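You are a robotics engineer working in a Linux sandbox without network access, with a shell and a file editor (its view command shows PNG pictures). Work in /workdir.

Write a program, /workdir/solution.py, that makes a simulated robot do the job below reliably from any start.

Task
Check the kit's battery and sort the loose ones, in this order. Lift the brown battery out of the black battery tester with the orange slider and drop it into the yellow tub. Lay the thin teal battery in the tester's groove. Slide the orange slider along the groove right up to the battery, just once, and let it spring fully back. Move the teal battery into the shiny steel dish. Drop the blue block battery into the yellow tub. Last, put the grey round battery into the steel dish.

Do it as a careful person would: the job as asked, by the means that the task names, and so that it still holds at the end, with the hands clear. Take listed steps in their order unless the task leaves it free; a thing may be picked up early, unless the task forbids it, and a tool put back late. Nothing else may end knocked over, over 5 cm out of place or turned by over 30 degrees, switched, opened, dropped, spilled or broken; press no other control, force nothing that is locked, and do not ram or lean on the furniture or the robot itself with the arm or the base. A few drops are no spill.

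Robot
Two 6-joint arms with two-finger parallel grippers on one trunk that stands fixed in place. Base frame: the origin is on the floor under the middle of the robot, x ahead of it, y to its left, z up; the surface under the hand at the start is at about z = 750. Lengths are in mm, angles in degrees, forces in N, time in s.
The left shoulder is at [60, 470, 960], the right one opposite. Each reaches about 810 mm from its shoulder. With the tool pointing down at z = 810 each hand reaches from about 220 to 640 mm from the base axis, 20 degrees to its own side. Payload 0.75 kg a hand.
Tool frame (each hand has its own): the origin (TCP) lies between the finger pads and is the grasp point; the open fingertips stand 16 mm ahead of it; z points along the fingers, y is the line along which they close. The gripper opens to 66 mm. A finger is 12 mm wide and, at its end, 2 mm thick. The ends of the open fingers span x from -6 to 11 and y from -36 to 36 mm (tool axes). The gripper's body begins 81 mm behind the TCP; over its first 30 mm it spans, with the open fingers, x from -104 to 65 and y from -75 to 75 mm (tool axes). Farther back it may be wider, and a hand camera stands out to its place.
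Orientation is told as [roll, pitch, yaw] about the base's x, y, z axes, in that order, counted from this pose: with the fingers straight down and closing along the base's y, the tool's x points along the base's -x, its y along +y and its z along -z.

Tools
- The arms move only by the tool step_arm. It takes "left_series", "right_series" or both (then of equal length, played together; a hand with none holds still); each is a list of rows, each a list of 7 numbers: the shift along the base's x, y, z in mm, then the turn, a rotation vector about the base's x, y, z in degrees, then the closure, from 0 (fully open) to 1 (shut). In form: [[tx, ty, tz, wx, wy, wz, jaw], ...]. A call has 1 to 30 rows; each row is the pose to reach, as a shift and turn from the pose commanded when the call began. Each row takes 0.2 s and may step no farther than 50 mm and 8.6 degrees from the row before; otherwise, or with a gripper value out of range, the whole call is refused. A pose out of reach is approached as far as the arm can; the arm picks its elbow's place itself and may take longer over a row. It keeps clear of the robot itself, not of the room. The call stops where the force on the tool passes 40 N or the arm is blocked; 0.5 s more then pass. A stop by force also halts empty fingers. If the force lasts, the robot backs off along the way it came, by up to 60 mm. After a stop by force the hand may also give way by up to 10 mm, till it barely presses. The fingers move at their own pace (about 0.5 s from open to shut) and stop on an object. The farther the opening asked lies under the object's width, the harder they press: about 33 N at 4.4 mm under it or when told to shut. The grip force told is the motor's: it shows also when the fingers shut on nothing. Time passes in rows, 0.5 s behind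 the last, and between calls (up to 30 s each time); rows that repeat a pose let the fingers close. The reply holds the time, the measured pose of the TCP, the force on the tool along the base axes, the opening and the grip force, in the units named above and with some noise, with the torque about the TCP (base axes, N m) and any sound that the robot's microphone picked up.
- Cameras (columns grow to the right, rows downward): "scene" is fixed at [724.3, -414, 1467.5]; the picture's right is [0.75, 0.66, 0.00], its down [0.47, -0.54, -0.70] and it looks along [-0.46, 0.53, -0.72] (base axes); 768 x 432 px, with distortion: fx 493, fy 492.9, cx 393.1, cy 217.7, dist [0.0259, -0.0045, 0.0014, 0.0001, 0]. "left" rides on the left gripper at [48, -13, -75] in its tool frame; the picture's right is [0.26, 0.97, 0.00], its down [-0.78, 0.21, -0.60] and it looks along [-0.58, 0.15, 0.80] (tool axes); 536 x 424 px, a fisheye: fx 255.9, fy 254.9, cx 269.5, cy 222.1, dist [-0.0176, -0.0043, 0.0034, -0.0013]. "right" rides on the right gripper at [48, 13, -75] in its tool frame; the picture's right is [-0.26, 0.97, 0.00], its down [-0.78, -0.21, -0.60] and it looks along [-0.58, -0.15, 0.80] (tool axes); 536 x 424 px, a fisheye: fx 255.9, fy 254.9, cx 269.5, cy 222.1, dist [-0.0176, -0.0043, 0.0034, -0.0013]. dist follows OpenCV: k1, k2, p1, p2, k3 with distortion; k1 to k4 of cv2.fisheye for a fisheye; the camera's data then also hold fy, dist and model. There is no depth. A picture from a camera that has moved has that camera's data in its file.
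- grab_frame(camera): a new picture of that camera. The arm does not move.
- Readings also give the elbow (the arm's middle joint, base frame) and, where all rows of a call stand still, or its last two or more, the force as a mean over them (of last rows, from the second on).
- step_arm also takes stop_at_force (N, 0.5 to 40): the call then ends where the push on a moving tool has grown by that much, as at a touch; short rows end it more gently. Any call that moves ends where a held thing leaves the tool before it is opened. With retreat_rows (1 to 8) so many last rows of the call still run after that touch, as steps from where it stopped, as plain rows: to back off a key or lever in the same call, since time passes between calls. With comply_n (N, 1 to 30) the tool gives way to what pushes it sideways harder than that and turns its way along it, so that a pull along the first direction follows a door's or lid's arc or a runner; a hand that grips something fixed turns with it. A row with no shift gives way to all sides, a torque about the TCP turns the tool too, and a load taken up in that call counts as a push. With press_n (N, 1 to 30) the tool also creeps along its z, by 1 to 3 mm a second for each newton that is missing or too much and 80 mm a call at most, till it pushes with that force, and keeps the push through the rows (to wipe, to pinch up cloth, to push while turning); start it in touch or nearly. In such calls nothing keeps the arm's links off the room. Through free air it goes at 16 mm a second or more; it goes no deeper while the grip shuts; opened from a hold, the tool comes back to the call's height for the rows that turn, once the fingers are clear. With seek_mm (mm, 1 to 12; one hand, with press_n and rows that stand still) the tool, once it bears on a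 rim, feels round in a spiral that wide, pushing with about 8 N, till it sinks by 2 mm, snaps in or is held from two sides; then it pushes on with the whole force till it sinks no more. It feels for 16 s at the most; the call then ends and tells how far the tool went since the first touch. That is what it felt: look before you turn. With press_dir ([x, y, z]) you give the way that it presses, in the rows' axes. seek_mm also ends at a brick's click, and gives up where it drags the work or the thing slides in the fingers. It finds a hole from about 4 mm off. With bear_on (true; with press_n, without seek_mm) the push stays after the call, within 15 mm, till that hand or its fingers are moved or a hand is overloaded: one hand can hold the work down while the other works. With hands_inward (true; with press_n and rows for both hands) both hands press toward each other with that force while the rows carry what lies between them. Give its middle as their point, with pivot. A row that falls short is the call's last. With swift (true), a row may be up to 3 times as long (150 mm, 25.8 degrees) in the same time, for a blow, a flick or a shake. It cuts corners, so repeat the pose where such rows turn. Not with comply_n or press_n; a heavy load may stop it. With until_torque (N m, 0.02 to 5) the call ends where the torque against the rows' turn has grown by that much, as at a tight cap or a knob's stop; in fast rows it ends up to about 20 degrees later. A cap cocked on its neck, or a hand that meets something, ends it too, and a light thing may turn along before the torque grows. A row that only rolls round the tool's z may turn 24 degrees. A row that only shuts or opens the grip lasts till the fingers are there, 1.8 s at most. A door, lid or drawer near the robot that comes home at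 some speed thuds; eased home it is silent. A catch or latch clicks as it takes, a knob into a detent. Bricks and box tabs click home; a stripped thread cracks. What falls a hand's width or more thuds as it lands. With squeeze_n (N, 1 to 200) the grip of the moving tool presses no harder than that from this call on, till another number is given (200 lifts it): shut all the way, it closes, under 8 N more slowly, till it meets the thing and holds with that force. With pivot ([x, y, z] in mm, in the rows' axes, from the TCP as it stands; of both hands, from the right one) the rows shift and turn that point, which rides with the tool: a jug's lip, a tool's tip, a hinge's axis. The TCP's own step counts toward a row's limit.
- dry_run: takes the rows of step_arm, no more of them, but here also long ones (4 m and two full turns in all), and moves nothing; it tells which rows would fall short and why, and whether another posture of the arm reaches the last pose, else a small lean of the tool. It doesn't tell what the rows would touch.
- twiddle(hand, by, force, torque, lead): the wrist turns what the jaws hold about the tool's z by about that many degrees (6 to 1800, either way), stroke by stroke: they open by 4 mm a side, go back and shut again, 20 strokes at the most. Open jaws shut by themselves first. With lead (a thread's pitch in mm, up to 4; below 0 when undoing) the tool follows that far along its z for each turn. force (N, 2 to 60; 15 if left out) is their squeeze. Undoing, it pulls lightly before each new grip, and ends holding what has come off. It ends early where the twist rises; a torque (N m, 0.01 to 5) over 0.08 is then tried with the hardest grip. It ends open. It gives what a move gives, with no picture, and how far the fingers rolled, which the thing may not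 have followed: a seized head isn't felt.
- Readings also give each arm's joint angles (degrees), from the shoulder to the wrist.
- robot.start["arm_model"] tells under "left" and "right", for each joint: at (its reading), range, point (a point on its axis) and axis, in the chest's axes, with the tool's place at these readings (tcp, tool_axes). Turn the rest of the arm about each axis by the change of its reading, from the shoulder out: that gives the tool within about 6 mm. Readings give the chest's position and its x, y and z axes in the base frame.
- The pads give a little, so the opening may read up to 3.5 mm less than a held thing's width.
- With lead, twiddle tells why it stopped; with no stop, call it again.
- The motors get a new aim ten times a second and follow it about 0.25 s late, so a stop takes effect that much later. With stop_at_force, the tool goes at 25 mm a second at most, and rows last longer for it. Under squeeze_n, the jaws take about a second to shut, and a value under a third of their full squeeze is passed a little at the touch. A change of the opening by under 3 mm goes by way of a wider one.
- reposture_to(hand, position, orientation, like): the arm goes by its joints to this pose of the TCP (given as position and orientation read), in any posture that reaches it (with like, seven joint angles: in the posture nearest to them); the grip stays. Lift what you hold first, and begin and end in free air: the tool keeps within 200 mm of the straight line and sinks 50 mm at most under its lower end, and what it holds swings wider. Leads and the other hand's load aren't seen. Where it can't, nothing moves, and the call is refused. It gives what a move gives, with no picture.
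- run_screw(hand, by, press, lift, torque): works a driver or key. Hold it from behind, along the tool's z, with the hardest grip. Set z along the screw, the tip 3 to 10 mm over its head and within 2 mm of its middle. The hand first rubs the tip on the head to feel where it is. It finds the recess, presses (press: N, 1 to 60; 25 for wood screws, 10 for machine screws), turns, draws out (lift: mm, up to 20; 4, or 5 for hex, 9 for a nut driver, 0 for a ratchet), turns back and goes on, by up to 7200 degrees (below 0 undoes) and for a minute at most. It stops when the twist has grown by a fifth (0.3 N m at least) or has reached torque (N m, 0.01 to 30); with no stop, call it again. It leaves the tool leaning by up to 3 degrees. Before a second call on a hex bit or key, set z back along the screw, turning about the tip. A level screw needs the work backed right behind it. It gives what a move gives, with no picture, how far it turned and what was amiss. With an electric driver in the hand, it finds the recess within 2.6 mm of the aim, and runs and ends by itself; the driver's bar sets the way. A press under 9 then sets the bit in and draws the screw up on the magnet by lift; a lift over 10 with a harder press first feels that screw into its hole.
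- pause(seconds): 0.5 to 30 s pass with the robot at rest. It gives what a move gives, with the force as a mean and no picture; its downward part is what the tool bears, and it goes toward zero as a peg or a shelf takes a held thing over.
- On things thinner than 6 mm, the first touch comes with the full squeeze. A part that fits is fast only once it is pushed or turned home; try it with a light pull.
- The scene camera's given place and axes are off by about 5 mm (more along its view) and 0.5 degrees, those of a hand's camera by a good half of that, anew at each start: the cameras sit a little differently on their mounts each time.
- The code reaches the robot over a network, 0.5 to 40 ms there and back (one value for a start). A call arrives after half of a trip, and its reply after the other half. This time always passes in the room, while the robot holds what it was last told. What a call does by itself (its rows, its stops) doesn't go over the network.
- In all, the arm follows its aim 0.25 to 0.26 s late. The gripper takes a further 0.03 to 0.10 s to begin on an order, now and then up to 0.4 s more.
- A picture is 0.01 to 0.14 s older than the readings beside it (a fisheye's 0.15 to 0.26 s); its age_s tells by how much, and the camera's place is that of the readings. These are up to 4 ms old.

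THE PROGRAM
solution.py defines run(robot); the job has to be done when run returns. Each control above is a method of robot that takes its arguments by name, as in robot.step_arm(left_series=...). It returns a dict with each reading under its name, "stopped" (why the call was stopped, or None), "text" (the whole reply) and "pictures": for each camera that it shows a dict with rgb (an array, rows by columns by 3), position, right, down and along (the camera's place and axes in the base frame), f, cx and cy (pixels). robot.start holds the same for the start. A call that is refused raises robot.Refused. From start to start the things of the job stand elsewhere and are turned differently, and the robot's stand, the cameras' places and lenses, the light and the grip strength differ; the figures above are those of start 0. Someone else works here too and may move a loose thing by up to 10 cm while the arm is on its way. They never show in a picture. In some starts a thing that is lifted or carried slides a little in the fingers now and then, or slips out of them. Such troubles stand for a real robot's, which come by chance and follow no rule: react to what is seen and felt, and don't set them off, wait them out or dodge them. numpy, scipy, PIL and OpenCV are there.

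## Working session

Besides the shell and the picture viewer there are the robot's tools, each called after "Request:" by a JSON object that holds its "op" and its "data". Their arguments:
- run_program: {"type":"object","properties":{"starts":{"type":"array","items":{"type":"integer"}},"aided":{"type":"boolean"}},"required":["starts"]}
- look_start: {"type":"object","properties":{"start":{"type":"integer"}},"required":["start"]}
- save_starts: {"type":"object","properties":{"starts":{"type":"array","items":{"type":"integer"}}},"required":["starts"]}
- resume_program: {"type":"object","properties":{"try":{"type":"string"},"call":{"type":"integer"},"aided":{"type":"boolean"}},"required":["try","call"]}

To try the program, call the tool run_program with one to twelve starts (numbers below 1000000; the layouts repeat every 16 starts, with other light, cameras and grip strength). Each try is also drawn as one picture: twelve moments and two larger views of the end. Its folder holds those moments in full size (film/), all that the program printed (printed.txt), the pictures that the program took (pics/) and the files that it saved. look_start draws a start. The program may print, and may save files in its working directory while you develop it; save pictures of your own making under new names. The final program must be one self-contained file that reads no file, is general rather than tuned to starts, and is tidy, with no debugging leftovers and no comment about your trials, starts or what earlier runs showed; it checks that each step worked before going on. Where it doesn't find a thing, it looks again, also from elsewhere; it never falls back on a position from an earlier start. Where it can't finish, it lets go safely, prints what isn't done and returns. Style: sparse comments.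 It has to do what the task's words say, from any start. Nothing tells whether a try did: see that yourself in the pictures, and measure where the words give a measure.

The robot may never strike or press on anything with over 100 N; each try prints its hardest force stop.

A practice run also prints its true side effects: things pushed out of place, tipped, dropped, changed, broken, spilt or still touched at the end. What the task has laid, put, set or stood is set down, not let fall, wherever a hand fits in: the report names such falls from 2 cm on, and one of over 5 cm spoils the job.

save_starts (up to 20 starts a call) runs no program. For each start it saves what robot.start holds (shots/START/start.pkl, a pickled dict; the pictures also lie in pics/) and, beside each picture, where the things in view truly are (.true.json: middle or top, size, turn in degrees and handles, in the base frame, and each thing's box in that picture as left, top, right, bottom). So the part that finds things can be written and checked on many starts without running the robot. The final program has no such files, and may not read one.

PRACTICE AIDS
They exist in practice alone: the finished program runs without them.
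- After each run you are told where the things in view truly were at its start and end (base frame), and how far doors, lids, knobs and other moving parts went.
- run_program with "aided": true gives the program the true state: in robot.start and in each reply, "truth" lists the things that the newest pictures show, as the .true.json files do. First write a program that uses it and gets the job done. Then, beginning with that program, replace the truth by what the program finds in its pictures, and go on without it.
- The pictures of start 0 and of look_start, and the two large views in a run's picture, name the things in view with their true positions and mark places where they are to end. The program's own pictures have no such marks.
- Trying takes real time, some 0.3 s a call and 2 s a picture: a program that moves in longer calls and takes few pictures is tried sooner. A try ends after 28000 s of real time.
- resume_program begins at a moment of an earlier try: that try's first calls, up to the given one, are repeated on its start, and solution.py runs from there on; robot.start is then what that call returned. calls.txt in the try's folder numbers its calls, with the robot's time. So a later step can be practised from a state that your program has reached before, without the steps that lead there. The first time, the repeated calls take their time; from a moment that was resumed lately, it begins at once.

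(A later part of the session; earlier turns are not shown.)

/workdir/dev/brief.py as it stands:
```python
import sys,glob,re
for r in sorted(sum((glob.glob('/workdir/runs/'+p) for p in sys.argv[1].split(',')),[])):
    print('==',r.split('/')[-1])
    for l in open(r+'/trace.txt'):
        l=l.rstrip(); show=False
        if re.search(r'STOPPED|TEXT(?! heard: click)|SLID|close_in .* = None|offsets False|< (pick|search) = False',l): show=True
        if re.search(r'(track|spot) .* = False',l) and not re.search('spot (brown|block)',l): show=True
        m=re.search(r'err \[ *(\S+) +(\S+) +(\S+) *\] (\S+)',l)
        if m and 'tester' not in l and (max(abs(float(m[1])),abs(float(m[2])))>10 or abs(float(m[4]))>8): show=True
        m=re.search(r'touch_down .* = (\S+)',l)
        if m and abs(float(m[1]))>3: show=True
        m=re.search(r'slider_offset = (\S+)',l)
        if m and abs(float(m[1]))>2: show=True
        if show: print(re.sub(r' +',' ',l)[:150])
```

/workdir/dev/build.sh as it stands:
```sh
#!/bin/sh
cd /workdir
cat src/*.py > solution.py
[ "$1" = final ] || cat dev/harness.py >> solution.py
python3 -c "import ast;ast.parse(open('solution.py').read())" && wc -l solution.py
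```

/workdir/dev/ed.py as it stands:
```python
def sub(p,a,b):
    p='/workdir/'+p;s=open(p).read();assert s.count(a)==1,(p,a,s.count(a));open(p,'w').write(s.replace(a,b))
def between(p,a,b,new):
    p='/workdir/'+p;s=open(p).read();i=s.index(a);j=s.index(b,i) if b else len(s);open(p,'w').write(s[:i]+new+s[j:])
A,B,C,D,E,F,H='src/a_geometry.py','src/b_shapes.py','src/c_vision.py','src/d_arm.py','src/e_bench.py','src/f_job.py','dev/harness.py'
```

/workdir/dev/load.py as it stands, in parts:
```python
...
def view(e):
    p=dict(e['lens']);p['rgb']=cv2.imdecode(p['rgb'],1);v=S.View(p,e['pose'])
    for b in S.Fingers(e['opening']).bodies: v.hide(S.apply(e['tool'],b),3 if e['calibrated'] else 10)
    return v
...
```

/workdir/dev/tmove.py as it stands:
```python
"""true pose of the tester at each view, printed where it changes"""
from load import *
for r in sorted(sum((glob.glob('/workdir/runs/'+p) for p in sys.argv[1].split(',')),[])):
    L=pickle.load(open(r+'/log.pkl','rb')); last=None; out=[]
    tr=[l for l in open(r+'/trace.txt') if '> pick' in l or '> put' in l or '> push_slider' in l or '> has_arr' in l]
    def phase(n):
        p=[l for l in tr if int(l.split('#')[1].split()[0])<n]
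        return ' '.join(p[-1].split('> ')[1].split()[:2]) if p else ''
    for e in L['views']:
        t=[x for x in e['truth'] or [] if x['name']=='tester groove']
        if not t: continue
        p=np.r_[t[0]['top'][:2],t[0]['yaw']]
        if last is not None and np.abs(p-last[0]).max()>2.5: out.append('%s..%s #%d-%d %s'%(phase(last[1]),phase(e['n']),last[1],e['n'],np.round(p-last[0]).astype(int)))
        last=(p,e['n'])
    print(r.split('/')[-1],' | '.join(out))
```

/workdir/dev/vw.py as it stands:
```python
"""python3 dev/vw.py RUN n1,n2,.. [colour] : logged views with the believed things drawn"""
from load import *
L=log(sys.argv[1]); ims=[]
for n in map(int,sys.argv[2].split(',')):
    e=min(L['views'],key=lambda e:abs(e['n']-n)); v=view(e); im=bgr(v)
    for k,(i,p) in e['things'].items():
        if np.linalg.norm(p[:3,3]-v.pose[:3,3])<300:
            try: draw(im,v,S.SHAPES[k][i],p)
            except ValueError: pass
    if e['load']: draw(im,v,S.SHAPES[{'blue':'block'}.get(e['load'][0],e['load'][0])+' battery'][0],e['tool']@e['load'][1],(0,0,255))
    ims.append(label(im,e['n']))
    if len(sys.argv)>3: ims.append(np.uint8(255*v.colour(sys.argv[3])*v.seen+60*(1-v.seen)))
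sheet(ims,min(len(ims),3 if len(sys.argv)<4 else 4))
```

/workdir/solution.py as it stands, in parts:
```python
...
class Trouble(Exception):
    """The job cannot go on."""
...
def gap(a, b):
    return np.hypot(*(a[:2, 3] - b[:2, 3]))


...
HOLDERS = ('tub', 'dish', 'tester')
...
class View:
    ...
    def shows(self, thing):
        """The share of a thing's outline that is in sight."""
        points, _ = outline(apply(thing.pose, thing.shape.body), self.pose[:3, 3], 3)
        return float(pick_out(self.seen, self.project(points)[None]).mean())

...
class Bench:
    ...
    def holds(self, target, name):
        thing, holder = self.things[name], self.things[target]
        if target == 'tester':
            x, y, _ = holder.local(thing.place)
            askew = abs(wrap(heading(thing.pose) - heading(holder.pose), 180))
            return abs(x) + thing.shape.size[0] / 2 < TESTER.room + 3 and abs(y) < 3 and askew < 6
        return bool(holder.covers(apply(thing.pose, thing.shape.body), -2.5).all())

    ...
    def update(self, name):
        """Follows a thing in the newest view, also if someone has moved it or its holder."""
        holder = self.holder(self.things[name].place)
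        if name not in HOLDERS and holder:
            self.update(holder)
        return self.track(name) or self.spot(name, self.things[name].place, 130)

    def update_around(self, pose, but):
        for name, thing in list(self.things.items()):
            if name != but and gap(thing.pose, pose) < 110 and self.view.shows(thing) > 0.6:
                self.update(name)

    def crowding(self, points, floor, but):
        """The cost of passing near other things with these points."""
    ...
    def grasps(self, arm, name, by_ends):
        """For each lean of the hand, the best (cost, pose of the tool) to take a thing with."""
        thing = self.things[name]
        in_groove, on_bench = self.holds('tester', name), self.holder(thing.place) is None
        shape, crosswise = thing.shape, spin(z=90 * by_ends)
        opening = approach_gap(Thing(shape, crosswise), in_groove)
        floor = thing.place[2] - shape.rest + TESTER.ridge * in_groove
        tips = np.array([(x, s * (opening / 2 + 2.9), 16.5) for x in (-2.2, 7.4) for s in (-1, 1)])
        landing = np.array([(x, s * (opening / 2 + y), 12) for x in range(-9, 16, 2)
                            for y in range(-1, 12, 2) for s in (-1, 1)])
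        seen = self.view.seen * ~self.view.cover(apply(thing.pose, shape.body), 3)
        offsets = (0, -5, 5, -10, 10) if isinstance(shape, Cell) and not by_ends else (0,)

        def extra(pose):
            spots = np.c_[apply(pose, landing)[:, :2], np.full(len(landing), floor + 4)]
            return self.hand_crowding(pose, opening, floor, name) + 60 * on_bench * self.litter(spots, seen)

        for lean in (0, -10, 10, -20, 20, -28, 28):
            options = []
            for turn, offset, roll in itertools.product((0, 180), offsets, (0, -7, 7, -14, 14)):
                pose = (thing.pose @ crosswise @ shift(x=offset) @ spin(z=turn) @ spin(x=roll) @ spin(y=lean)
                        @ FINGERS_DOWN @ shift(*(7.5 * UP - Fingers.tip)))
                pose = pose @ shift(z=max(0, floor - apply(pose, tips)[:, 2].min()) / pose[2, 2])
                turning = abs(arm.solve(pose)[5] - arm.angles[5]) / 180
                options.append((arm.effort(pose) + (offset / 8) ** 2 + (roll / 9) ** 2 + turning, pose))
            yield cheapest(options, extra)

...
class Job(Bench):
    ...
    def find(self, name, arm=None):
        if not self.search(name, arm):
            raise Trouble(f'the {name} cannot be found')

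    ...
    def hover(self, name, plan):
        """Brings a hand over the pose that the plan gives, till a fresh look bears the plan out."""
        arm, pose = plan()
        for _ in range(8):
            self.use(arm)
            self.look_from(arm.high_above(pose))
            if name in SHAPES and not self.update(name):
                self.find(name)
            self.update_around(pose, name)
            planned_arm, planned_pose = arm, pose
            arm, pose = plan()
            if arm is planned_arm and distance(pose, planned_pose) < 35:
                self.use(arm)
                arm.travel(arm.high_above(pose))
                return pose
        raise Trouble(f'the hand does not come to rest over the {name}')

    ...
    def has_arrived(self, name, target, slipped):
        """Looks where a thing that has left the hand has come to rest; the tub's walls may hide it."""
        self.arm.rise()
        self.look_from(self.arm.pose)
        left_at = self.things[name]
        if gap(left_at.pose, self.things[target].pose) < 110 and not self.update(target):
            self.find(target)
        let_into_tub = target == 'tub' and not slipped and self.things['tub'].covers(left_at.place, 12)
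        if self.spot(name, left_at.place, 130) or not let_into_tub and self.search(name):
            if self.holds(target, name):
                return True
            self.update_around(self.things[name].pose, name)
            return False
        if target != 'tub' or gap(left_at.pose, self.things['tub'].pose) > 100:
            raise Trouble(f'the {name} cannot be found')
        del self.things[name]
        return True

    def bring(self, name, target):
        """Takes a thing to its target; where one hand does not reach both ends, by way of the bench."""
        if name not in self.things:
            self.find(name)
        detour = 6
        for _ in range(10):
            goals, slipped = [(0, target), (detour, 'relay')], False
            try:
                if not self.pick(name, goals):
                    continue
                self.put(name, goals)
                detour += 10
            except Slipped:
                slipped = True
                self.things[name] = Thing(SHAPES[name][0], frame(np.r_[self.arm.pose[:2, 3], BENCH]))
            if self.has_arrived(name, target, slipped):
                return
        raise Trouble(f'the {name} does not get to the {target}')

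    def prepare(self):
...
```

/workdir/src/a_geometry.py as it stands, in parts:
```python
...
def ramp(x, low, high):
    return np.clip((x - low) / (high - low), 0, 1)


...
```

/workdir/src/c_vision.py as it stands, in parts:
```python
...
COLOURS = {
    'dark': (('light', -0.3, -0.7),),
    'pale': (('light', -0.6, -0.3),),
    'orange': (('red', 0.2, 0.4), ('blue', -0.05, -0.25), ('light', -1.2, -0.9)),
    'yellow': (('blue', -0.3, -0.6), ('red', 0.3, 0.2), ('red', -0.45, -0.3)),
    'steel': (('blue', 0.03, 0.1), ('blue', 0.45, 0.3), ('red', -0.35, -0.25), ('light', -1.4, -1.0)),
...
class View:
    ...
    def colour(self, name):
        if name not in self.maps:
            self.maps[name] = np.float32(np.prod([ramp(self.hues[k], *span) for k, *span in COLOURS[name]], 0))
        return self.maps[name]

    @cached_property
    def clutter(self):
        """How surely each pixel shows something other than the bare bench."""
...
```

View /tmp/a.png

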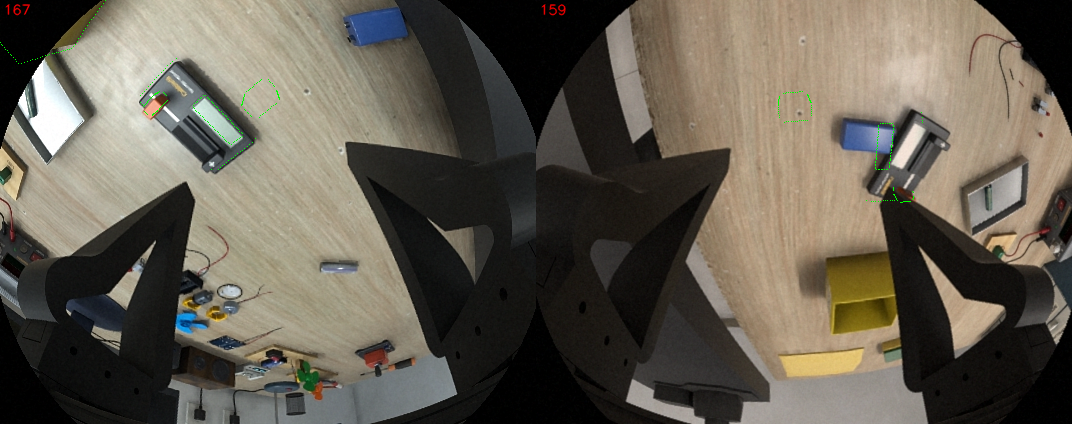

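View /workdir/runs/024_start28/film.png

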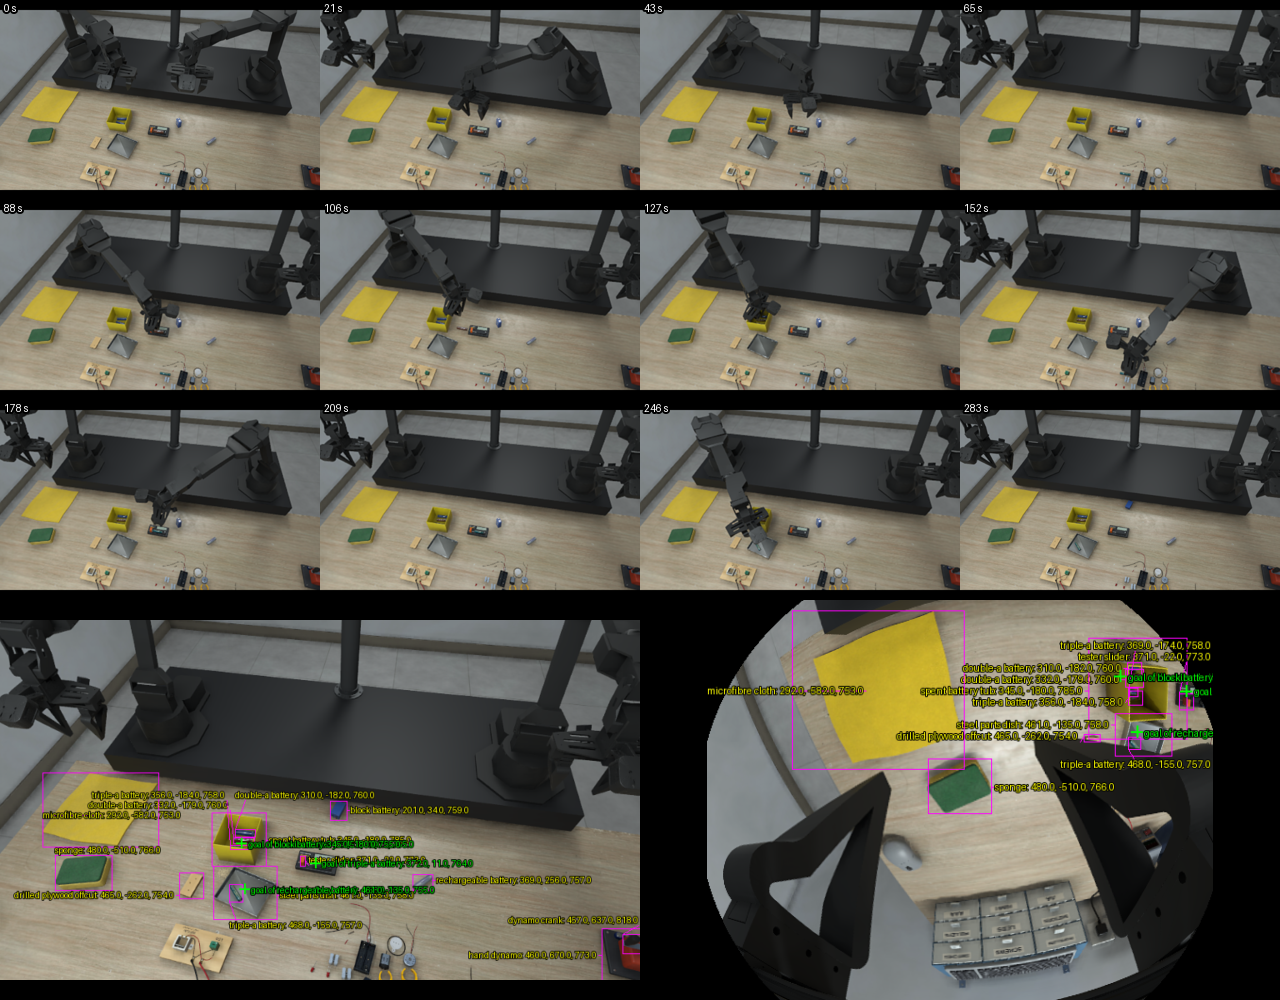

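```bash
cd /workdir/dev && cat > /tmp/e.py <<'EOF'
from ed import *
sub(F,"""            if self.holds(target, name):
                return True
            self.update_around(self.things[name].pose, name)
            return False""","""            return self.holds(target, name)""")
sub(F,'''    def bring(self, name, target):''','''    def survey(self, name):
        """Looks straight at a thing that has fallen, and at what it may have shoved."""
        self.find(name)
        for holder in HOLDERS:
            if gap(self.things[holder].pose, self.things[name].pose) < 130 and not self.update(holder):
                self.find(holder)

    def bring(self, name, target):''')
sub(F,"""                return
        raise Trouble(f'the {name} does not get""","""                return
            if slipped:
                self.survey(name)
        raise Trouble(f'the {name} does not get""")
sub(E,'''    def update_around(self, pose, but):
        for name, thing in list(self.things.items()):
            if name != but and gap(thing.pose, pose) < 110 and self.view.shows(thing) > 0.6:
                self.update(name)

''','')
sub(F,"""            self.update_around(pose, name)
""","""            for other, thing in list(self.things.items()):
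                if other != name and gap(thing.pose, pose) < 110 and self.view.shows(thing) > 0.6:
                    self.update(other)
""")
sub(E,"if isinstance(shape, Cell) and not by_ends else (0,)","if shape.size[0] > 40 and not by_ends else (0,)")
EOF
PYTHONPATH=. python3 /tmp/e.py && cd .. && dev/build.sh && echo "_DROP.update(brown=0.4, blue=0.2)" >> solution.py; sed 's/  */ /g' runs/024_start19/trace.txt | cut -c1-150 | sed -n '/> bring grey/,$p' | grep -v "track" | head -40
```

```text
1575 solution.py
 362.0 #218 > bring grey battery dish
 362.0 #218 > search grey battery None
 371.9 #221 spot grey battery = True <[379. 298.1 757.2] [80. 0. -0.]>0.51 err [-3. -0.9 0.2] -2 [1.2s]
 371.9 #221 < search = True 
 371.9 #221 > pick grey battery ((0 dish) (6 relay))
 371.9 #221 plan_pick grey battery = (left <[381.6 297.7 766.5] [-10. 0. -0.]>) [4.0s]
 379.0 #223 plan_pick grey battery = (left <[382.6 298. 766.5] [-10. 0. -0.]>) [4.9s]
 379.0 #223 hover grey battery = <[382.6 298. 766.5] [-10. 0. -0.]> [9.1s]
 388.4 #227 close_in grey battery = <[382.4 298.1 766.5] [-10. 0. -0.]> [0.1s]
 391.8 #229 touch_down <[382.4 298.1 766.5] [-10. 0. -0.]> = 0.72 [-1.4 0.6 0.7 -0.1 -0.2 0.2] [0.0s]
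 393.1 #230 shut 49.2
 397.2 #232 < pick = True 
 397.2 #232 > put grey battery ((0 dish) (6 relay))
 401.3 #235 hover relay = <[284.2 -0. 765.9] [-0. 10. 0.]> [0.8s]
 408.0 #237 touch_down <[284.2 -0. 765.9] [-0. 10. 0.]> = 1.30 [ 0.4 -1.2 1.3 -0.1 0.1 0.2] [0.0s]
 409.1 #238 < put = None 
 409.1 #238 > has_arrived grey battery dish False
 414.5 #242 spot grey battery = True <[282.9 -2.7 757.2] [90. 0. -0.]>0.52 err [ 0.9 -2.7 0.2] -0 [1.7s]
 414.5 #242 < has_arrived = False 
 414.5 #242 > pick grey battery ((0 dish) (16 relay))
 414.5 #242 plan_pick grey battery = (left <[287.2 -2.8 766.6] [-1. 10. 0.]>) [2.7s]
 420.4 #244 plan_pick grey battery = (left <[287.2 -2.8 766.6] [-1. 10. 0.]>) [3.7s]
 420.4 #244 hover grey battery = <[287.2 -2.8 766.6] [-1. 10. 0.]> [6.5s]
 428.8 #248 close_in grey battery = <[286.2 -2.3 766.6] [-1. 10. 0.]> [0.1s]
 432.2 #250 touch_down <[286.2 -2.3 766.6] [-1. 10. 0.]> = -0.09 [-0.5 -0.1 -0.1 -0.1 0.2 0.1] [0.0s]
 433.5 #251 shut 49.2
 437.6 #253 < pick = True 
 437.6 #253 > put grey battery ((0 dish) (16 relay))
 441.2 #256 hover dish = <[536.1 8.9 768.1] [-30. -25. -14.]> [0.7s]
 445.0 #259 close_in dish = <[535.9 7.8 769.8] [-30. -25. -13.]> [0.2s]
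 448.7 #261 touch_down <[535.9 7.8 769.8] [-30. -25. -13.]> = 2.62 [ 1.6 -1.5 2.6 -0.5 -0.1 -0.1] [0.0s]
 449.8 #262 < put = None 
 449.8 #262 > has_arrived grey battery dish False
 455.0 #266 spot_in_dish grey battery = True <[529.8 16.5 758.9] [64. 0. -0.]>0.59 err [-12.2 9.5 -0.1] 1 [1.0s]
 455.0 #266 spot grey battery = True <[529.8 16.5 758.9] [64. 0. -0.]>0.59 err [-12.2 9.5 -0.1] 1 [3.1s]
 455.0 #266 < has_arrived = True 
 455.0 #266 < bring = None 
 455.0 #266 > withdraw
 462.9 #267 < withdraw = None 
 462.9 #267 end
```

Request:
{"op": "run_program", "data": {"starts": [24,28,21], "aided": true}}

```text
start 24: the program ran to its end; ended at 409 s after 233 calls; force stops 0; side effects: none; picture: runs/025_start24/film.png
truly, at the start (base frame, mm): double-a battery middle [420.0, 111.0, 771.0], turned -90.0 degrees; spent battery tub middle [395.0, -80.0, 785.0], turned -90.0 degrees; triple-a battery middle [599.0, 174.0, 755.0], turned -90.0 degrees; tester groove top [420.0, 111.0, 764.0], turned -90.0 degrees; tester slider middle [420.0, 78.0, 773.0], slid to -0.0 (shut 0.0, open 14.0); steel parts dish middle [587.0, 49.0, 758.0], turned -153.0 degrees; block battery middle [307.0, 224.0, 774.0], turned 73.0 degrees; rechargeable battery middle [406.0, 366.0, 757.0], turned 12.0 degrees; double-a battery middle [375.0, -80.0, 760.0], turned -82.0 degrees; triple-a battery middle [398.0, -83.0, 758.0], turned -99.0 degrees; triple-a battery middle [418.0, -74.0, 758.0], turned -86.0 degrees; battery tester middle [410.0, 110.0, 764.0], turned -90.0 degrees; drilled plywood offcut middle [515.0, -162.0, 754.0], turned -8.0 degrees; red motor lead middle [552.0, 341.0, 751.0]; black motor lead middle [551.0, 335.0, 751.0]; large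 pulley middle [565.0, 306.0, 751.0], turned -103.0 degrees
truly, at the end (base frame, mm): double-a battery middle [382.0, -63.0, 760.0], turned -110.0 degrees; spent battery tub middle [395.0, -80.0, 785.0], turned -90.0 degrees; triple-a battery middle [568.0, 47.0, 757.0], turned -64.0 degrees; tester groove top [430.0, 105.0, 764.0], turned -92.0 degrees; tester slider middle [428.0, 71.0, 773.0], slid to -0.0 (shut 0.0, open 14.0); steel parts dish middle [587.0, 48.0, 758.0], turned -153.0 degrees; block battery middle [392.0, -106.0, 761.0], turned -79.0 degrees; rechargeable battery middle [606.0, 55.0, 759.0], turned -63.0 degrees; microfibre cloth middle [342.0, -482.0, 753.0], its own corners [[239.0, -375.0, 753.0], [233.0, -579.0, 753.0], [439.0, -586.0, 753.0], [445.0, -381.0, 754.0]], 100% lying open; sponge middle [530.0, -410.0, 766.0]; dynamo crank middle [507.0, 737.0, 818.0], turned to 0.0 degrees (shut 0.0, open 360.0); black motor lead middle [551.0, 335.0, 751.0]; large pulley middle [565.0, 306.0, 751.0], turned -103.0 degrees; drive belt middle [570.0, 306.0, 751.0]; round motor middle [596.0, 333.0, 756.0], turned -90.0 degrees; propeller middle [639.0, 621.0, 810.0], turned -82.0 degrees
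truly, parts that move: tester slider slides from 0 (shut) to 14 (open) mm: -0 at the start, -0 to 12.7 on the way, -0 at the end; connector lever seven turns from 0 (shut) to 16 (open) degrees: -0 at the start, -0 to -0 on the way, -0 at the end; connector lever five turns from 0 (shut) to 16 (open) degrees: -0 at the start, -0 to -0 on the way, -0 at the end; holder second spring slides from 0 (shut) to 9 (open) mm: -0 at the start, -0 to -0 on the way, -0 at the end; dynamo crank turns from 0 (shut) to 360 (open) degrees: 0 at the start, 0 to 0 on the way, 0 at the end; sprung jaw slides from 0 (shut) to 3 (open) mm: -0 at the start, -0 to -0 on the way, -0 at the end; connector lever eight turns from 0 (shut) to 16 (open) degrees: -0 at the start, -0 to -0 on the way, -0 at the end; connector lever six turns from 0 (shut) to 16 (open) degrees: -0 at the start, -0 to -0 on the way, -0 at the end

start 28: the program ran to its end; ended at 478 s after 265 calls; force stops 0; side effects: none; picture: runs/025_start28/film.png
truly, at the start (base frame, mm): double-a battery middle [370.0, 11.0, 771.0], turned -90.0 degrees; spent battery tub middle [345.0, -180.0, 785.0], turned -90.0 degrees; triple-a battery middle [549.0, 74.0, 755.0], turned -90.0 degrees; tester groove top [370.0, 11.0, 764.0], turned -90.0 degrees; tester slider middle [370.0, -22.0, 773.0], slid to -0.0 (shut 0.0, open 14.0); steel parts dish middle [461.0, -135.0, 758.0], turned -104.0 degrees; block battery middle [308.0, 98.0, 774.0], turned 33.0 degrees; rechargeable battery middle [369.0, 256.0, 757.0], turned -46.0 degrees; double-a battery middle [325.0, -180.0, 760.0], turned -82.0 degrees; triple-a battery middle [348.0, -183.0, 758.0], turned -99.0 degrees; triple-a battery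 middle [368.0, -174.0, 758.0], turned -86.0 degrees; battery tester middle [360.0, 10.0, 764.0], turned -90.0 degrees; drilled plywood offcut middle [465.0, -262.0, 754.0], turned -8.0 degrees; red holder lead middle [476.0, 136.0, 751.0]; black holder lead middle [505.0, 114.0, 751.0]; large pulley middle [515.0, 206.0, 751.0], turned -103.0 degrees
truly, at the end (base frame, mm): double-a battery middle [327.0, -171.0, 760.0], turned -84.0 degrees; spent battery tub middle [345.0, -180.0, 785.0], turned -90.0 degrees; triple-a battery middle [478.0, -118.0, 757.0], turned -75.0 degrees; tester groove top [375.0, 19.0, 764.0], turned -90.0 degrees; tester slider middle [375.0, -15.0, 773.0], slid to -0.0 (shut 0.0, open 14.0); steel parts dish middle [462.0, -135.0, 758.0], turned -104.0 degrees; block battery middle [351.0, -191.0, 773.0], turned -33.0 degrees; rechargeable battery middle [448.0, -150.0, 759.0], turned -74.0 degrees; microfibre cloth middle [292.0, -582.0, 753.0], its own corners [[189.0, -475.0, 753.0], [183.0, -679.0, 753.0], [389.0, -686.0, 753.0], [395.0, -481.0, 754.0]], 100% lying open; sponge middle [480.0, -510.0, 766.0]; dynamo crank middle [457.0, 637.0, 818.0], turned to 0.0 degrees (shut 0.0, open 360.0); hand dynamo middle [460.0, 670.0, 773.0], turned -95.0 degrees; drilled plywood offcut middle [465.0, -262.0, 754.0], turned -8.0 degrees; double-a battery middle [312.0, -182.0, 760.0], turned -84.0 degrees; triple-a battery middle [381.0, -174.0, 758.0], turned -91.0 degrees; red motor lead middle [501.0, 241.0, 751.0]
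truly, parts that move: tester slider slides from 0 (shut) to 14 (open) mm: -0 at the start, -0 to 12.7 on the way, -0 at the end; connector lever seven turns from 0 (shut) to 16 (open) degrees: -0 at the start, -0 to -0 on the way, -0 at the end; connector lever five turns from 0 (shut) to 16 (open) degrees: -0 at the start, -0 to -0 on the way, -0 at the end; holder second spring slides from 0 (shut) to 9 (open) mm: -0 at the start, -0 to -0 on the way, -0 at the end; dynamo crank turns from 0 (shut) to 360 (open) degrees: 0 at the start, 0 to 0 on the way, 0 at the end; sprung jaw slides from 0 (shut) to 3 (open) mm: -0 at the start, -0 to -0 on the way, -0 at the end; connector lever eight turns from 0 (shut) to 16 (open) degrees: -0 at the start, -0 to -0 on the way, -0 at the end; connector lever six turns from 0 (shut) to 16 (open) degrees: -0 at the start, -0 to -0 on the way, -0 at the end

start 21: the program ran to its end; ended at 500 s after 285 calls; force stops 0; side effects: none; picture: runs/025_start21/film.png
truly, at the start (base frame, mm): double-a battery middle [370.0, 61.0, 771.0], turned -90.0 degrees; spent battery tub middle [345.0, -130.0, 785.0], turned -90.0 degrees; triple-a battery middle [549.0, 124.0, 755.0], turned -90.0 degrees; tester groove top [370.0, 61.0, 764.0], turned -90.0 degrees; tester slider middle [370.0, 28.0, 773.0], slid to -0.0 (shut 0.0, open 14.0); steel parts dish middle [475.0, -81.0, 758.0], turned 24.0 degrees; block battery middle [307.0, 145.0, 774.0], turned -27.0 degrees; rechargeable battery middle [357.0, 194.0, 757.0], turned 170.0 degrees; double-a battery middle [325.0, -130.0, 760.0], turned -82.0 degrees; triple-a battery middle [348.0, -133.0, 758.0], turned -99.0 degrees; triple-a battery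 middle [368.0, -124.0, 758.0], turned -86.0 degrees; battery tester middle [360.0, 60.0, 764.0], turned -90.0 degrees; drilled plywood offcut middle [465.0, -212.0, 754.0], turned -8.0 degrees; red holder lead middle [476.0, 186.0, 751.0]; test jig middle [595.0, -145.0, 764.0], turned -94.0 degrees; sprung jaw middle [601.0, -174.0, 767.0], slid to -0.0 (shut 0.0, open 3.0)
truly, at the end (base frame, mm): double-a battery middle [353.0, -124.0, 760.0], turned -97.0 degrees; spent battery tub middle [345.0, -130.0, 785.0], turned -90.0 degrees; triple-a battery middle [498.0, -80.0, 757.0], turned -93.0 degrees; tester groove top [383.0, 61.0, 764.0], turned -88.0 degrees; tester slider middle [385.0, 27.0, 773.0], slid to -0.0 (shut 0.0, open 14.0); steel parts dish middle [476.0, -80.0, 758.0], turned 24.0 degrees; block battery middle [329.0, -124.0, 767.0], turned 0.0 degrees; rechargeable battery middle [458.0, -86.0, 759.0], turned 84.0 degrees; microfibre cloth middle [292.0, -532.0, 753.0], its own corners [[189.0, -425.0, 753.0], [183.0, -629.0, 753.0], [389.0, -636.0, 753.0], [395.0, -431.0, 754.0]], 100% lying open; sponge middle [480.0, -460.0, 766.0]; red motor lead middle [501.0, 291.0, 751.0]; black motor lead middle [501.0, 285.0, 751.0]; drilled plywood offcut middle [465.0, -212.0, 754.0], turned -8.0 degrees; large pulley middle [515.0, 256.0, 751.0], turned -103.0 degrees; drive belt middle [520.0, 256.0, 751.0]; small pulley middle [531.0, 251.0, 752.0], turned -103.0 degrees
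truly, parts that move: tester slider slides from 0 (shut) to 14 (open) mm: -0 at the start, -0 to 12.7 on the way, -0 at the end; sprung jaw slides from 0 (shut) to 3 (open) mm: -0 at the start, -0 to -0 on the way, -0 at the end; holder second spring slides from 0 (shut) to 9 (open) mm: -0 at the start, -0 to -0 on the way, -0 at the end; connector lever seven turns from 0 (shut) to 16 (open) degrees: -0 at the start, -0 to -0 on the way, -0 at the end; connector lever five turns from 0 (shut) to 16 (open) degrees: -0 at the start, -0 to -0 on the way, -0 at the end; connector lever eight turns from 0 (shut) to 16 (open) degrees: -0 at the start, -0 to -0 on the way, -0 at the end; round motor shaft turns from 0 (shut) to 360 (open) degrees: -0 at the start, -0 to -0 on the way, -0 at the end; connector lever six turns from 0 (shut) to 16 (open) degrees: -0 at the start, -0 to -0 on the way, -0 at the end
```

```bash
cd /workdir/dev && python3 brief.py '025*'; python3 tmove.py '025*'; sed 's/  */ /g' ../runs/025_start21/trace.txt | cut -c1-150 | grep -E "> |INJ" | grep -v "track\|spot\|plan_\|hover\|close_in\|touch"
```

```text
== 025_start21
 60.0 #27 spot dish = False [0.6s]
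 70.2 #32 spot dish = False [0.6s]
 75.9 #36 spot dish = False [0.7s]
 78.8 #38 spot dish = False [0.7s]
 82.2 #40 spot dish = False [0.8s]
 85.1 #42 spot dish = False [0.9s]
 87.8 #44 spot dish = True <[493.4 -72.5 754.7] [23. 0. -0.]>0.51 err [18.4 8.5 -3.3] -1 [0.8s]
 130.8 #65 TEXT heard: thud
 148.7 #79 track brown battery = False [0.1s]
 152.5 #81 close_in brown battery = None [0.3s]
 152.5 #81 < pick = False
 320.6 #193 TEXT heard: thud
 323.5 #196 spot block battery = True <[372.7 25.3 772. ] [50. 0. -0.]>0.60 err [10.7 -2.7 -5. ] 16 [4.7s]
 330.1 #198 spot block battery = True <[369.9 27.9 779.7] [50. 0. -0.]>0.58 err [ 7.9 -0.1 2.7] 16 [3.4s]
 344.4 #202 track block battery = True <[371. 30.8 782.7] [49. 0. -0.]>0.80 err [9. 2.8 5.7] 15 [0.1s]
 349.4 #206 track block battery = True <[372.5 31.6 779.5] [50. 0. -0.]>0.89 err [10.5 3.6 2.5] 16 [0.1s]
 446.5 #255 track grey battery = False [0.1s]
 450.3 #257 close_in grey battery = None [0.2s]
 450.3 #257 < pick = False
 454.3 #260 track grey battery = False [0.1s]
 492.8 #284 track dish = True <[486.3 -76.9 754.4] [23. 0. -0.]>0.93 err [10.3 3.1 -3.6] -1 [0.1s]
 492.8 #284 track dish = True <[486.3 -76.9 754.4] [23. 0. -0.]>0.93 err [10.3 3.1 -3.6] -1 [0.0s]
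== 025_start24
 94.3 #44 TEXT heard: thud
 255.3 #155 TEXT heard: thud
 270.2 #162 track block battery = True <[425.9 103.7 780.2] [-8. 0. -0.]>0.97 err [ 2.9 -1.3 -2.8] -9 [0.1s]
== 025_start28
 85.0 #35 track block battery = True <[300.8 105.3 771. ] [24. 0. -0.]>1.00 err [-7.2 7.3 -3. ] -9 [0.0s]
 103.4 #47 TEXT heard: thud
 109.3 #52 track tub = True <[ 333.6 -177.2 784.8] [179. 0. -0.]>0.88 err [-11.4 2.8 -0.2] -1 [0.0s]
 119.3 #58 track brown battery = False [0.1s]
 123.2 #60 close_in brown battery = None [0.2s]
 123.2 #60 < pick = False
 130.5 #66 track brown battery = False [0.1s]
 134.3 #68 close_in brown battery = None [0.2s]
 134.3 #68 < pick = False
 291.3 #169 track block battery = True <[297.3 99.8 777. ] [30. 0. -0.]>0.99 err [-10.7 1.8 3. ] -3 [0.1s]
 296.2 #173 track block battery = True <[297.3 99.6 775. ] [32. 0. -0.]>0.96 err [-10.7 1.6 1. ] -1 [0.1s]
 307.0 #180 TEXT heard: thud
 468.9 #264 spot_in_dish grey battery = True <[ 481.9 -109.8 756.3] [107. 0. -0.]>0.53 err [33.9 40.2 -2.7] 1 [1.2s]
 468.9 #264 spot grey battery = True <[ 481.9 -109.8 756.3] [107. 0. -0.]>0.53 err [33.9 40.2 -2.7] 1 [3.4s]
025_start21 pick brown..put brown #57-63 [4 2 0] | put teal..has_arrived teal #126-134 [ 4 -3  0] | push_slider..push_slider #144-147 [ 3 -2  0]
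025_start24 put teal..has_arrived teal #91-99 [ 9 -3  0]
025_start28 push_slider..push_slider #135-140 [-2  3  0] | pick teal..put teal #149-155 [ 2  3 -1]
 0.0 #0 > calibrate left
 0.0 #0 > search tester left
 25.6 #11 > calibrate right
 25.6 #11 > search tester right
 53.6 #23 > search tub None
 57.5 #25 > search dish None
 89.9 #46 > search block battery None
 101.0 #49 > bring brown battery tub
 101.0 #49 > pick brown battery ((0 tub) (6 relay))
 127.2 #62 > put brown battery ((0 tub) (6 relay))
 127.2 #63 INJECT drop brown
 132.1 #66 > has_arrived brown battery tub True
 133.7 #68 > search brown battery None
 137.0 #70 > pick brown battery ((0 tub) (6 relay))
 152.5 #81 > pick brown battery ((0 tub) (6 relay))
 170.4 #93 > put brown battery ((0 tub) (6 relay))
 179.1 #101 > has_arrived brown battery tub False
 183.9 #105 > bring teal battery tester
 183.9 #105 > search teal battery None
 193.7 #109 > pick teal battery ((0 tester) (6 relay))
 211.4 #120 > put teal battery ((0 tester) (6 relay))
 223.1 #130 > has_arrived teal battery tester False
 228.3 #134 > push_slider
 249.7 #152 > bring teal battery dish
 249.7 #152 > pick teal battery ((0 dish) (6 relay))
 280.2 #166 > put teal battery ((0 dish) (6 relay))
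 291.7 #175 > has_arrived teal battery dish False
 297.1 #179 > bring block battery tub
 297.1 #179 > pick block battery ((0 tub) (6 relay))
 317.6 #190 > put block battery ((0 tub) (6 relay))
 317.6 #191 INJECT drop blue
 322.0 #194 > has_arrived block battery tub True
 323.5 #196 > search block battery None
 330.1 #198 > pick block battery ((0 tub) (6 relay))
 356.6 #210 > put block battery ((0 tub) (6 relay))
 365.4 #218 > has_arrived block battery tub False
 370.2 #222 > bring grey battery dish
 370.2 #222 > search grey battery None
 382.2 #225 > pick grey battery ((0 dish) (6 relay))
 407.4 #237 > put grey battery ((0 dish) (6 relay))
 420.7 #243 > has_arrived grey battery dish False
 426.1 #247 > pick grey battery ((0 dish) (16 relay))
 450.3 #257 > pick grey battery ((0 dish) (16 relay))
 475.1 #271 > put grey battery ((0 dish) (16 relay))
 487.4 #280 > has_arrived grey battery dish False
 492.8 #284 > withdraw
```

```bash
cd /workdir/dev && python3 vw.py 025_start21 27,32,44,255 steel
```

```text
(no output)
```

View /tmp/a.png

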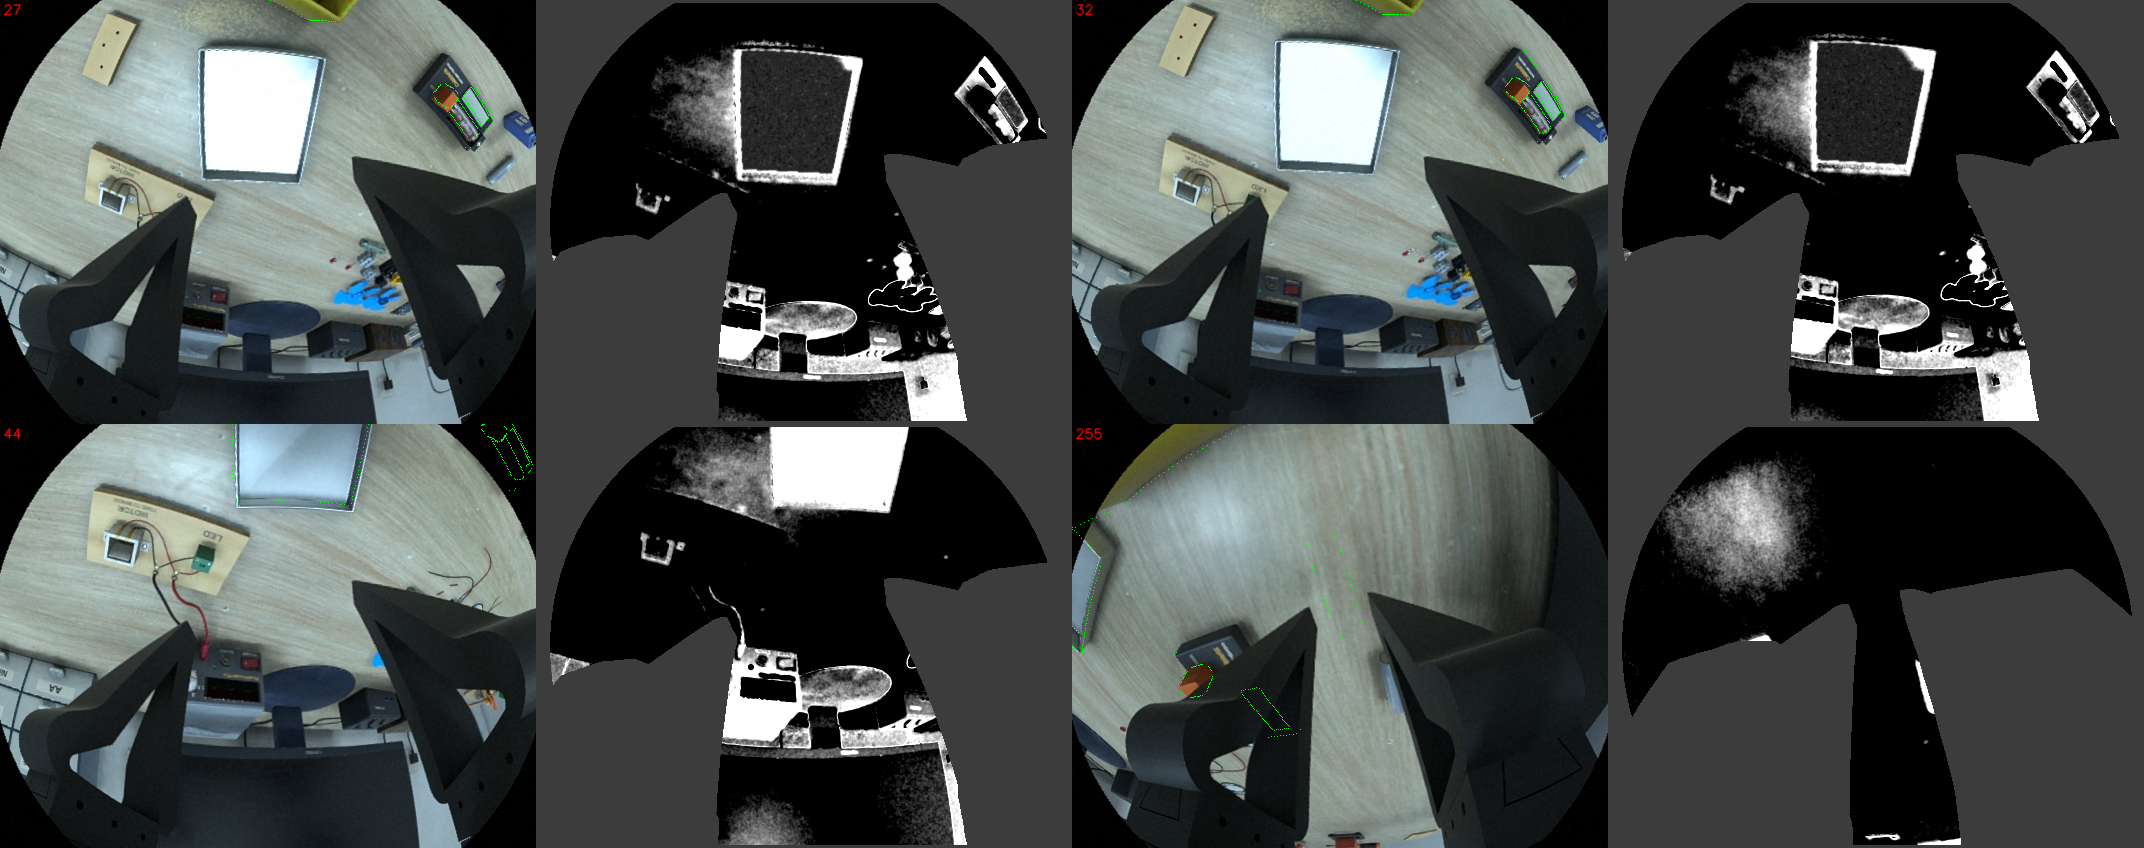

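```bash
cd /workdir/dev && cat veval.py | head -60; cat hints.py; (time python3 veval.py dish '025*,024*,023*,022*' 0) 2>&1 | tail -25
```

```text
"""python3 dev/veval.py NAME [runs glob] : spot/track on logged views against truth"""
from load import *
import sys,time,itertools
np.set_printoptions(precision=1,suppress=True,linewidth=200)
TN={'spent battery tub':'tub','steel parts dish':'dish','block battery':'block battery','rechargeable battery':'grey battery','tester groove':'tester'}
def true_things(e,state):
    for x in e['truth'] or []:
        p=np.array(x.get('centre',x.get('top',(0,0,0))),float); k=TN.get(x['name'])
        if x['name'].endswith('-a battery'):
            if 'tub' in state and np.abs(state['tub'].local(p)[:2]).max()<45: continue
            k='brown battery' if x['name'].startswith('double') else 'teal battery'
        if k is None: continue
        shape=S.SHAPES[k][0]
        if k=='block battery':
            if p[2]<770: shape=S.SHAPES[k][1 if p[2]<761 else 2]
            else: p[2]-=1
        state[k]=S.Thing(shape,S.frame(p,(0,0,x['yaw']+180*(k=='tester')))); state[k].n=e['n']
    return state
def cases(name,pattern):
    for r in sorted(set(sum((glob.glob('/workdir/runs/'+p) for p in pattern.split(',')),[]))):
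        try: L=pickle.load(open(r+'/log.pkl','rb'))
        except FileNotFoundError: continue
        state={}
        for e in L['views']:
            true_things(e,state)
            t=state.get(name)
            if t is None or t.n!=e['n'] or t.place[2]>790 or not e['calibrated']: continue
            if name!="tub" and 'tub' in state and np.abs(state['tub'].local(t.place)[:2]).max()<45: continue
            if e['load'] and e['load'][0]==getattr(t.shape,'colour',0): continue
            c=S.apply(S.inverse(e['pose']),t.place); ang=np.degrees(np.arccos(c[2]/np.linalg.norm(c)))
            if np.linalg.norm(c)<290 and ang<40: yield r.split('/')[-1].replace('_start','s'),e,dict(state),np.linalg.norm(c),ang
def visible(v,t,e):
    seen=v.seen.copy()
    if e['load']:
        sh=S.SHAPES[{'blue':'block'}.get(e['load'][0],e['load'][0])+' battery'][0]; seen[v.cover(S.apply(e['tool']@e['load'][1],sh.body),3)]=0
    pts=S.apply(t.pose,np.vstack([x[1] for x in t.shape.edges(t.local(v.pose[:3,3]))]))
    return S.pick_out(seen,v.project(pts)[None]).mean()
def bench(v,state,name):
    b=S.Bench([]); b.view=v; b.things={k:S.Thing(t.shape,t.pose.copy()) for k,t in state.items() if k!=name}; return b
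def err(t,true):
    d=true.local(t.place); return np.r_[d,S.wrap(S.heading(t.pose)-S.heading(true.pose),true.shape.period)]
if __name__=='__main__':
    name=NAMES[sys.argv[1]]; rng=np.random.default_rng(0); ims=[]; E=[]; show=int(sys.argv[3]) if len(sys.argv)>3 else 20
    for r,e,state,dist,ang in cases(name,sys.argv[2]):
        v=view(e); true=state[name]
        if visible(v,true,e)<float(__import__('os').environ.get('VIS',0.8)): continue
        b=bench(v,state,name); t0=time.time()
        ok=b.spot(name,true.place+np.r_[rng.uniform(-50,50,2),0],130); t0=time.time()-t0
        s=b.things.get(name); es=err(s,true) if ok else np.full(4,99.)
        b.things[name]=S.Thing(true.shape,true.pose@S.frame(np.r_[rng.uniform(-4,4,2),0],(0,0,rng.uniform(-4,4))))
        ok2=b.track(name); et=err(b.things[name],true) if ok2 else np.full(4,99.)
        bad=lambda x: np.hypot(*x[:2])>float(__import__('os').environ.get('TOL',4.5)) or abs(x[3])>5
        E.append(np.r_[es,et,s.score if ok else 0,t0])
        if bad(es) or bad(et) or show<0:
            if len(ims)<abs(show):
                print(len(ims),r,e['n'],'d%.0f a%.0f'%(dist,ang),'spot',es,'%.2f'%E[-1][8],'track',et)
                size=int(max(true.shape.size)*255/dist*1.8); k=300/size
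                im,o=crop(v,true.place,size,k); im=cv2.resize(im,(300,300))
                if ok: draw(im,v,s.shape,s.pose,(0,255,0),k,o)
                if ok2: draw(im,v,true.shape,b.things[name].pose,(0,0,255),k,o)
"""rank of the true thing among the scene hints"""
from veval import *
from multiprocessing import Pool
def one(s):
    st=pickle.load(open(f'/workdir/shots/{s}/start.pkl','rb')); tr=json.load(open(f'/workdir/shots/{s}/pics/000_scene.true.json'))
    tr=tr if isinstance(tr,list) else tr.get('things',tr)
    state=true_things(dict(truth=tr,n=0),{}); out={}
    if 'tester' in state:
        state['teal battery']=S.Thing(None,S.shift(179,63)@state['tester'].pose)
    class R: start=st
    job=S.Job(R)
    for name in ('tester','tub','dish','block battery','teal battery','grey battery'):
        hs=list(job.hints(name,st['pictures']['scene']))
        t=state.get(name)
        out[name]=('hid' if t is None else next((i for i,h in enumerate(hs) if np.hypot(*(h-t.place)[:2])<45),'-'), hs[0][:2].round().astype(int).tolist() if hs else None)
    return s,out
if __name__=='__main__':
    with Pool(2) as p: res=p.map(one,range(56))
    for name in res[0][1]:
        print(name,[(s,)+o[name] for s,o in res if o[name][0]!=0])
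spot n 84 miss 4 wrong 0 mean [ 0.5  0.8 -1.1 -0.3] sd [4.  4.9 1.2 0.7] max [10.6  9.8  3.6  1.9]
track n 84 miss 0 wrong 0 mean [ 1.   0.6 -1.1 -0.3] sd [4.4 4.8 1.2 0.7] max [11.5  9.8  3.9  1.6]
scores [0.3, 0.4, 0.68, 0.78] time 0.96

real	1m32.220s
user	1m24.380s
sys	0m0.461s
```

```bash
cd /workdir/dev && cat > /tmp/e.py <<'EOF'
from ed import *
sub(C,"""for k, *span in COLOURS[name]], 0))
""","""for k, *span in COLOURS[name]], 0))
            if name == 'steel':
                overexposed = ramp(self.raw.min(2), 225, 245)
                self.maps[name] = np.maximum(self.maps[name], overexposed)
""")
EOF
PYTHONPATH=. python3 /tmp/e.py && (TOL=14 python3 veval.py dish '025*,024*,023*,022*,020*,018*,015*' 8 2>&1 | tail -14) && python3 hints.py
```

```text
0 020s11 26 d207 a30 spot [  8.  -12.3  -0.4  -1. ] 0.89 track [  8.  -12.3  -0.4  -0.9]
spot n 205 miss 0 wrong 0 mean [ 0.7 -1.2 -1.4 -0.4] sd [3.9 4.6 1.2 0.9] max [10.6 12.3  4.8  2.7]
track n 205 miss 0 wrong 0 mean [ 0.7 -1.2 -1.4 -0.4] sd [3.9 4.6 1.2 0.8] max [10.6 12.3  4.8  2.7]
scores [0.39, 0.51, 0.64, 0.77] time 1.02
tester []
tub []
dish []
block battery []
teal battery []
grey battery []
```

```bash
cd /workdir/dev && sed 's/  */ /g' ../runs/025_start28/trace.txt | cut -c1-150 | grep -E "teal battery = True|grey battery = True|dish = " | tail -14; python3 vw.py 025_start28 264 && python3 -c "
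import cv2
cv2.imwrite('/tmp/b.png',cv2.resize(cv2.imread('/tmp/a.png'),None,fx=1.8,fy=1.8,interpolation=cv2.INTER_CUBIC))"
```

```text
 377.4 #215 spot grey battery = True <[369.9 257.1 757.2] [133. 0. -0.]>0.54 err [0.9 1.1 0.2] -1 [1.0s]
 383.4 #217 track grey battery = True <[370.1 257.2 757.2] [133. 0. -0.]>0.58 err [1.1 1.2 0.2] -1 [0.1s]
 392.4 #221 track grey battery = True <[369.4 256.5 757.2] [132. 0. -0.]>0.46 err [0.4 0.5 0.2] -2 [0.1s]
 422.0 #238 spot grey battery = True <[281. -2.1 757.2] [90. 0. -0.]>0.57 err [ 1. -0.1 0.2] -0 [1.8s]
 434.6 #241 track grey battery = True <[273.9 1.3 757.2] [98. 0. -0.]>0.29 err [-6.1 3.3 0.2] 8 [0.1s]
 442.0 #246 track grey battery = True <[270.8 0.3 757.2] [90. 0. -0.]>0.52 err [-9.2 2.3 0.2] -0 [0.1s]
 454.6 #254 track dish = True <[ 454.2 -131.4 756.4] [75. 0. -0.]>0.94 err [-6.8 3.6 -1.6] -1 [0.0s]
 454.6 #254 hover dish = <[ 438.7 -145.6 768.1] [105. 0. -0.]> [0.7s]
 458.4 #257 track dish = True <[ 453.2 -132.1 756.6] [75. 0. -0.]>0.90 err [-7.8 2.9 -1.4] -1 [0.1s]
 458.4 #257 close_in dish = <[ 437.7 -146.3 768.3] [105. 0. -0.]> [0.3s]
 468.9 #264 track dish = True <[ 454.4 -131.4 755.6] [75. 0. -0.]>0.98 err [-7.6 3.6 -2.4] -1 [0.1s]
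 468.9 #264 track dish = True <[ 454.4 -131.4 755.6] [75. 0. -0.]>0.98 err [-7.6 3.6 -2.4] -1 [0.0s]
 468.9 #264 spot_in_dish grey battery = True <[ 481.9 -109.8 756.3] [107. 0. -0.]>0.53 err [33.9 40.2 -2.7] 1 [1.2s]
 468.9 #264 spot grey battery = True <[ 481.9 -109.8 756.3] [107. 0. -0.]>0.53 err [33.9 40.2 -2.7] 1 [3.4s]
```

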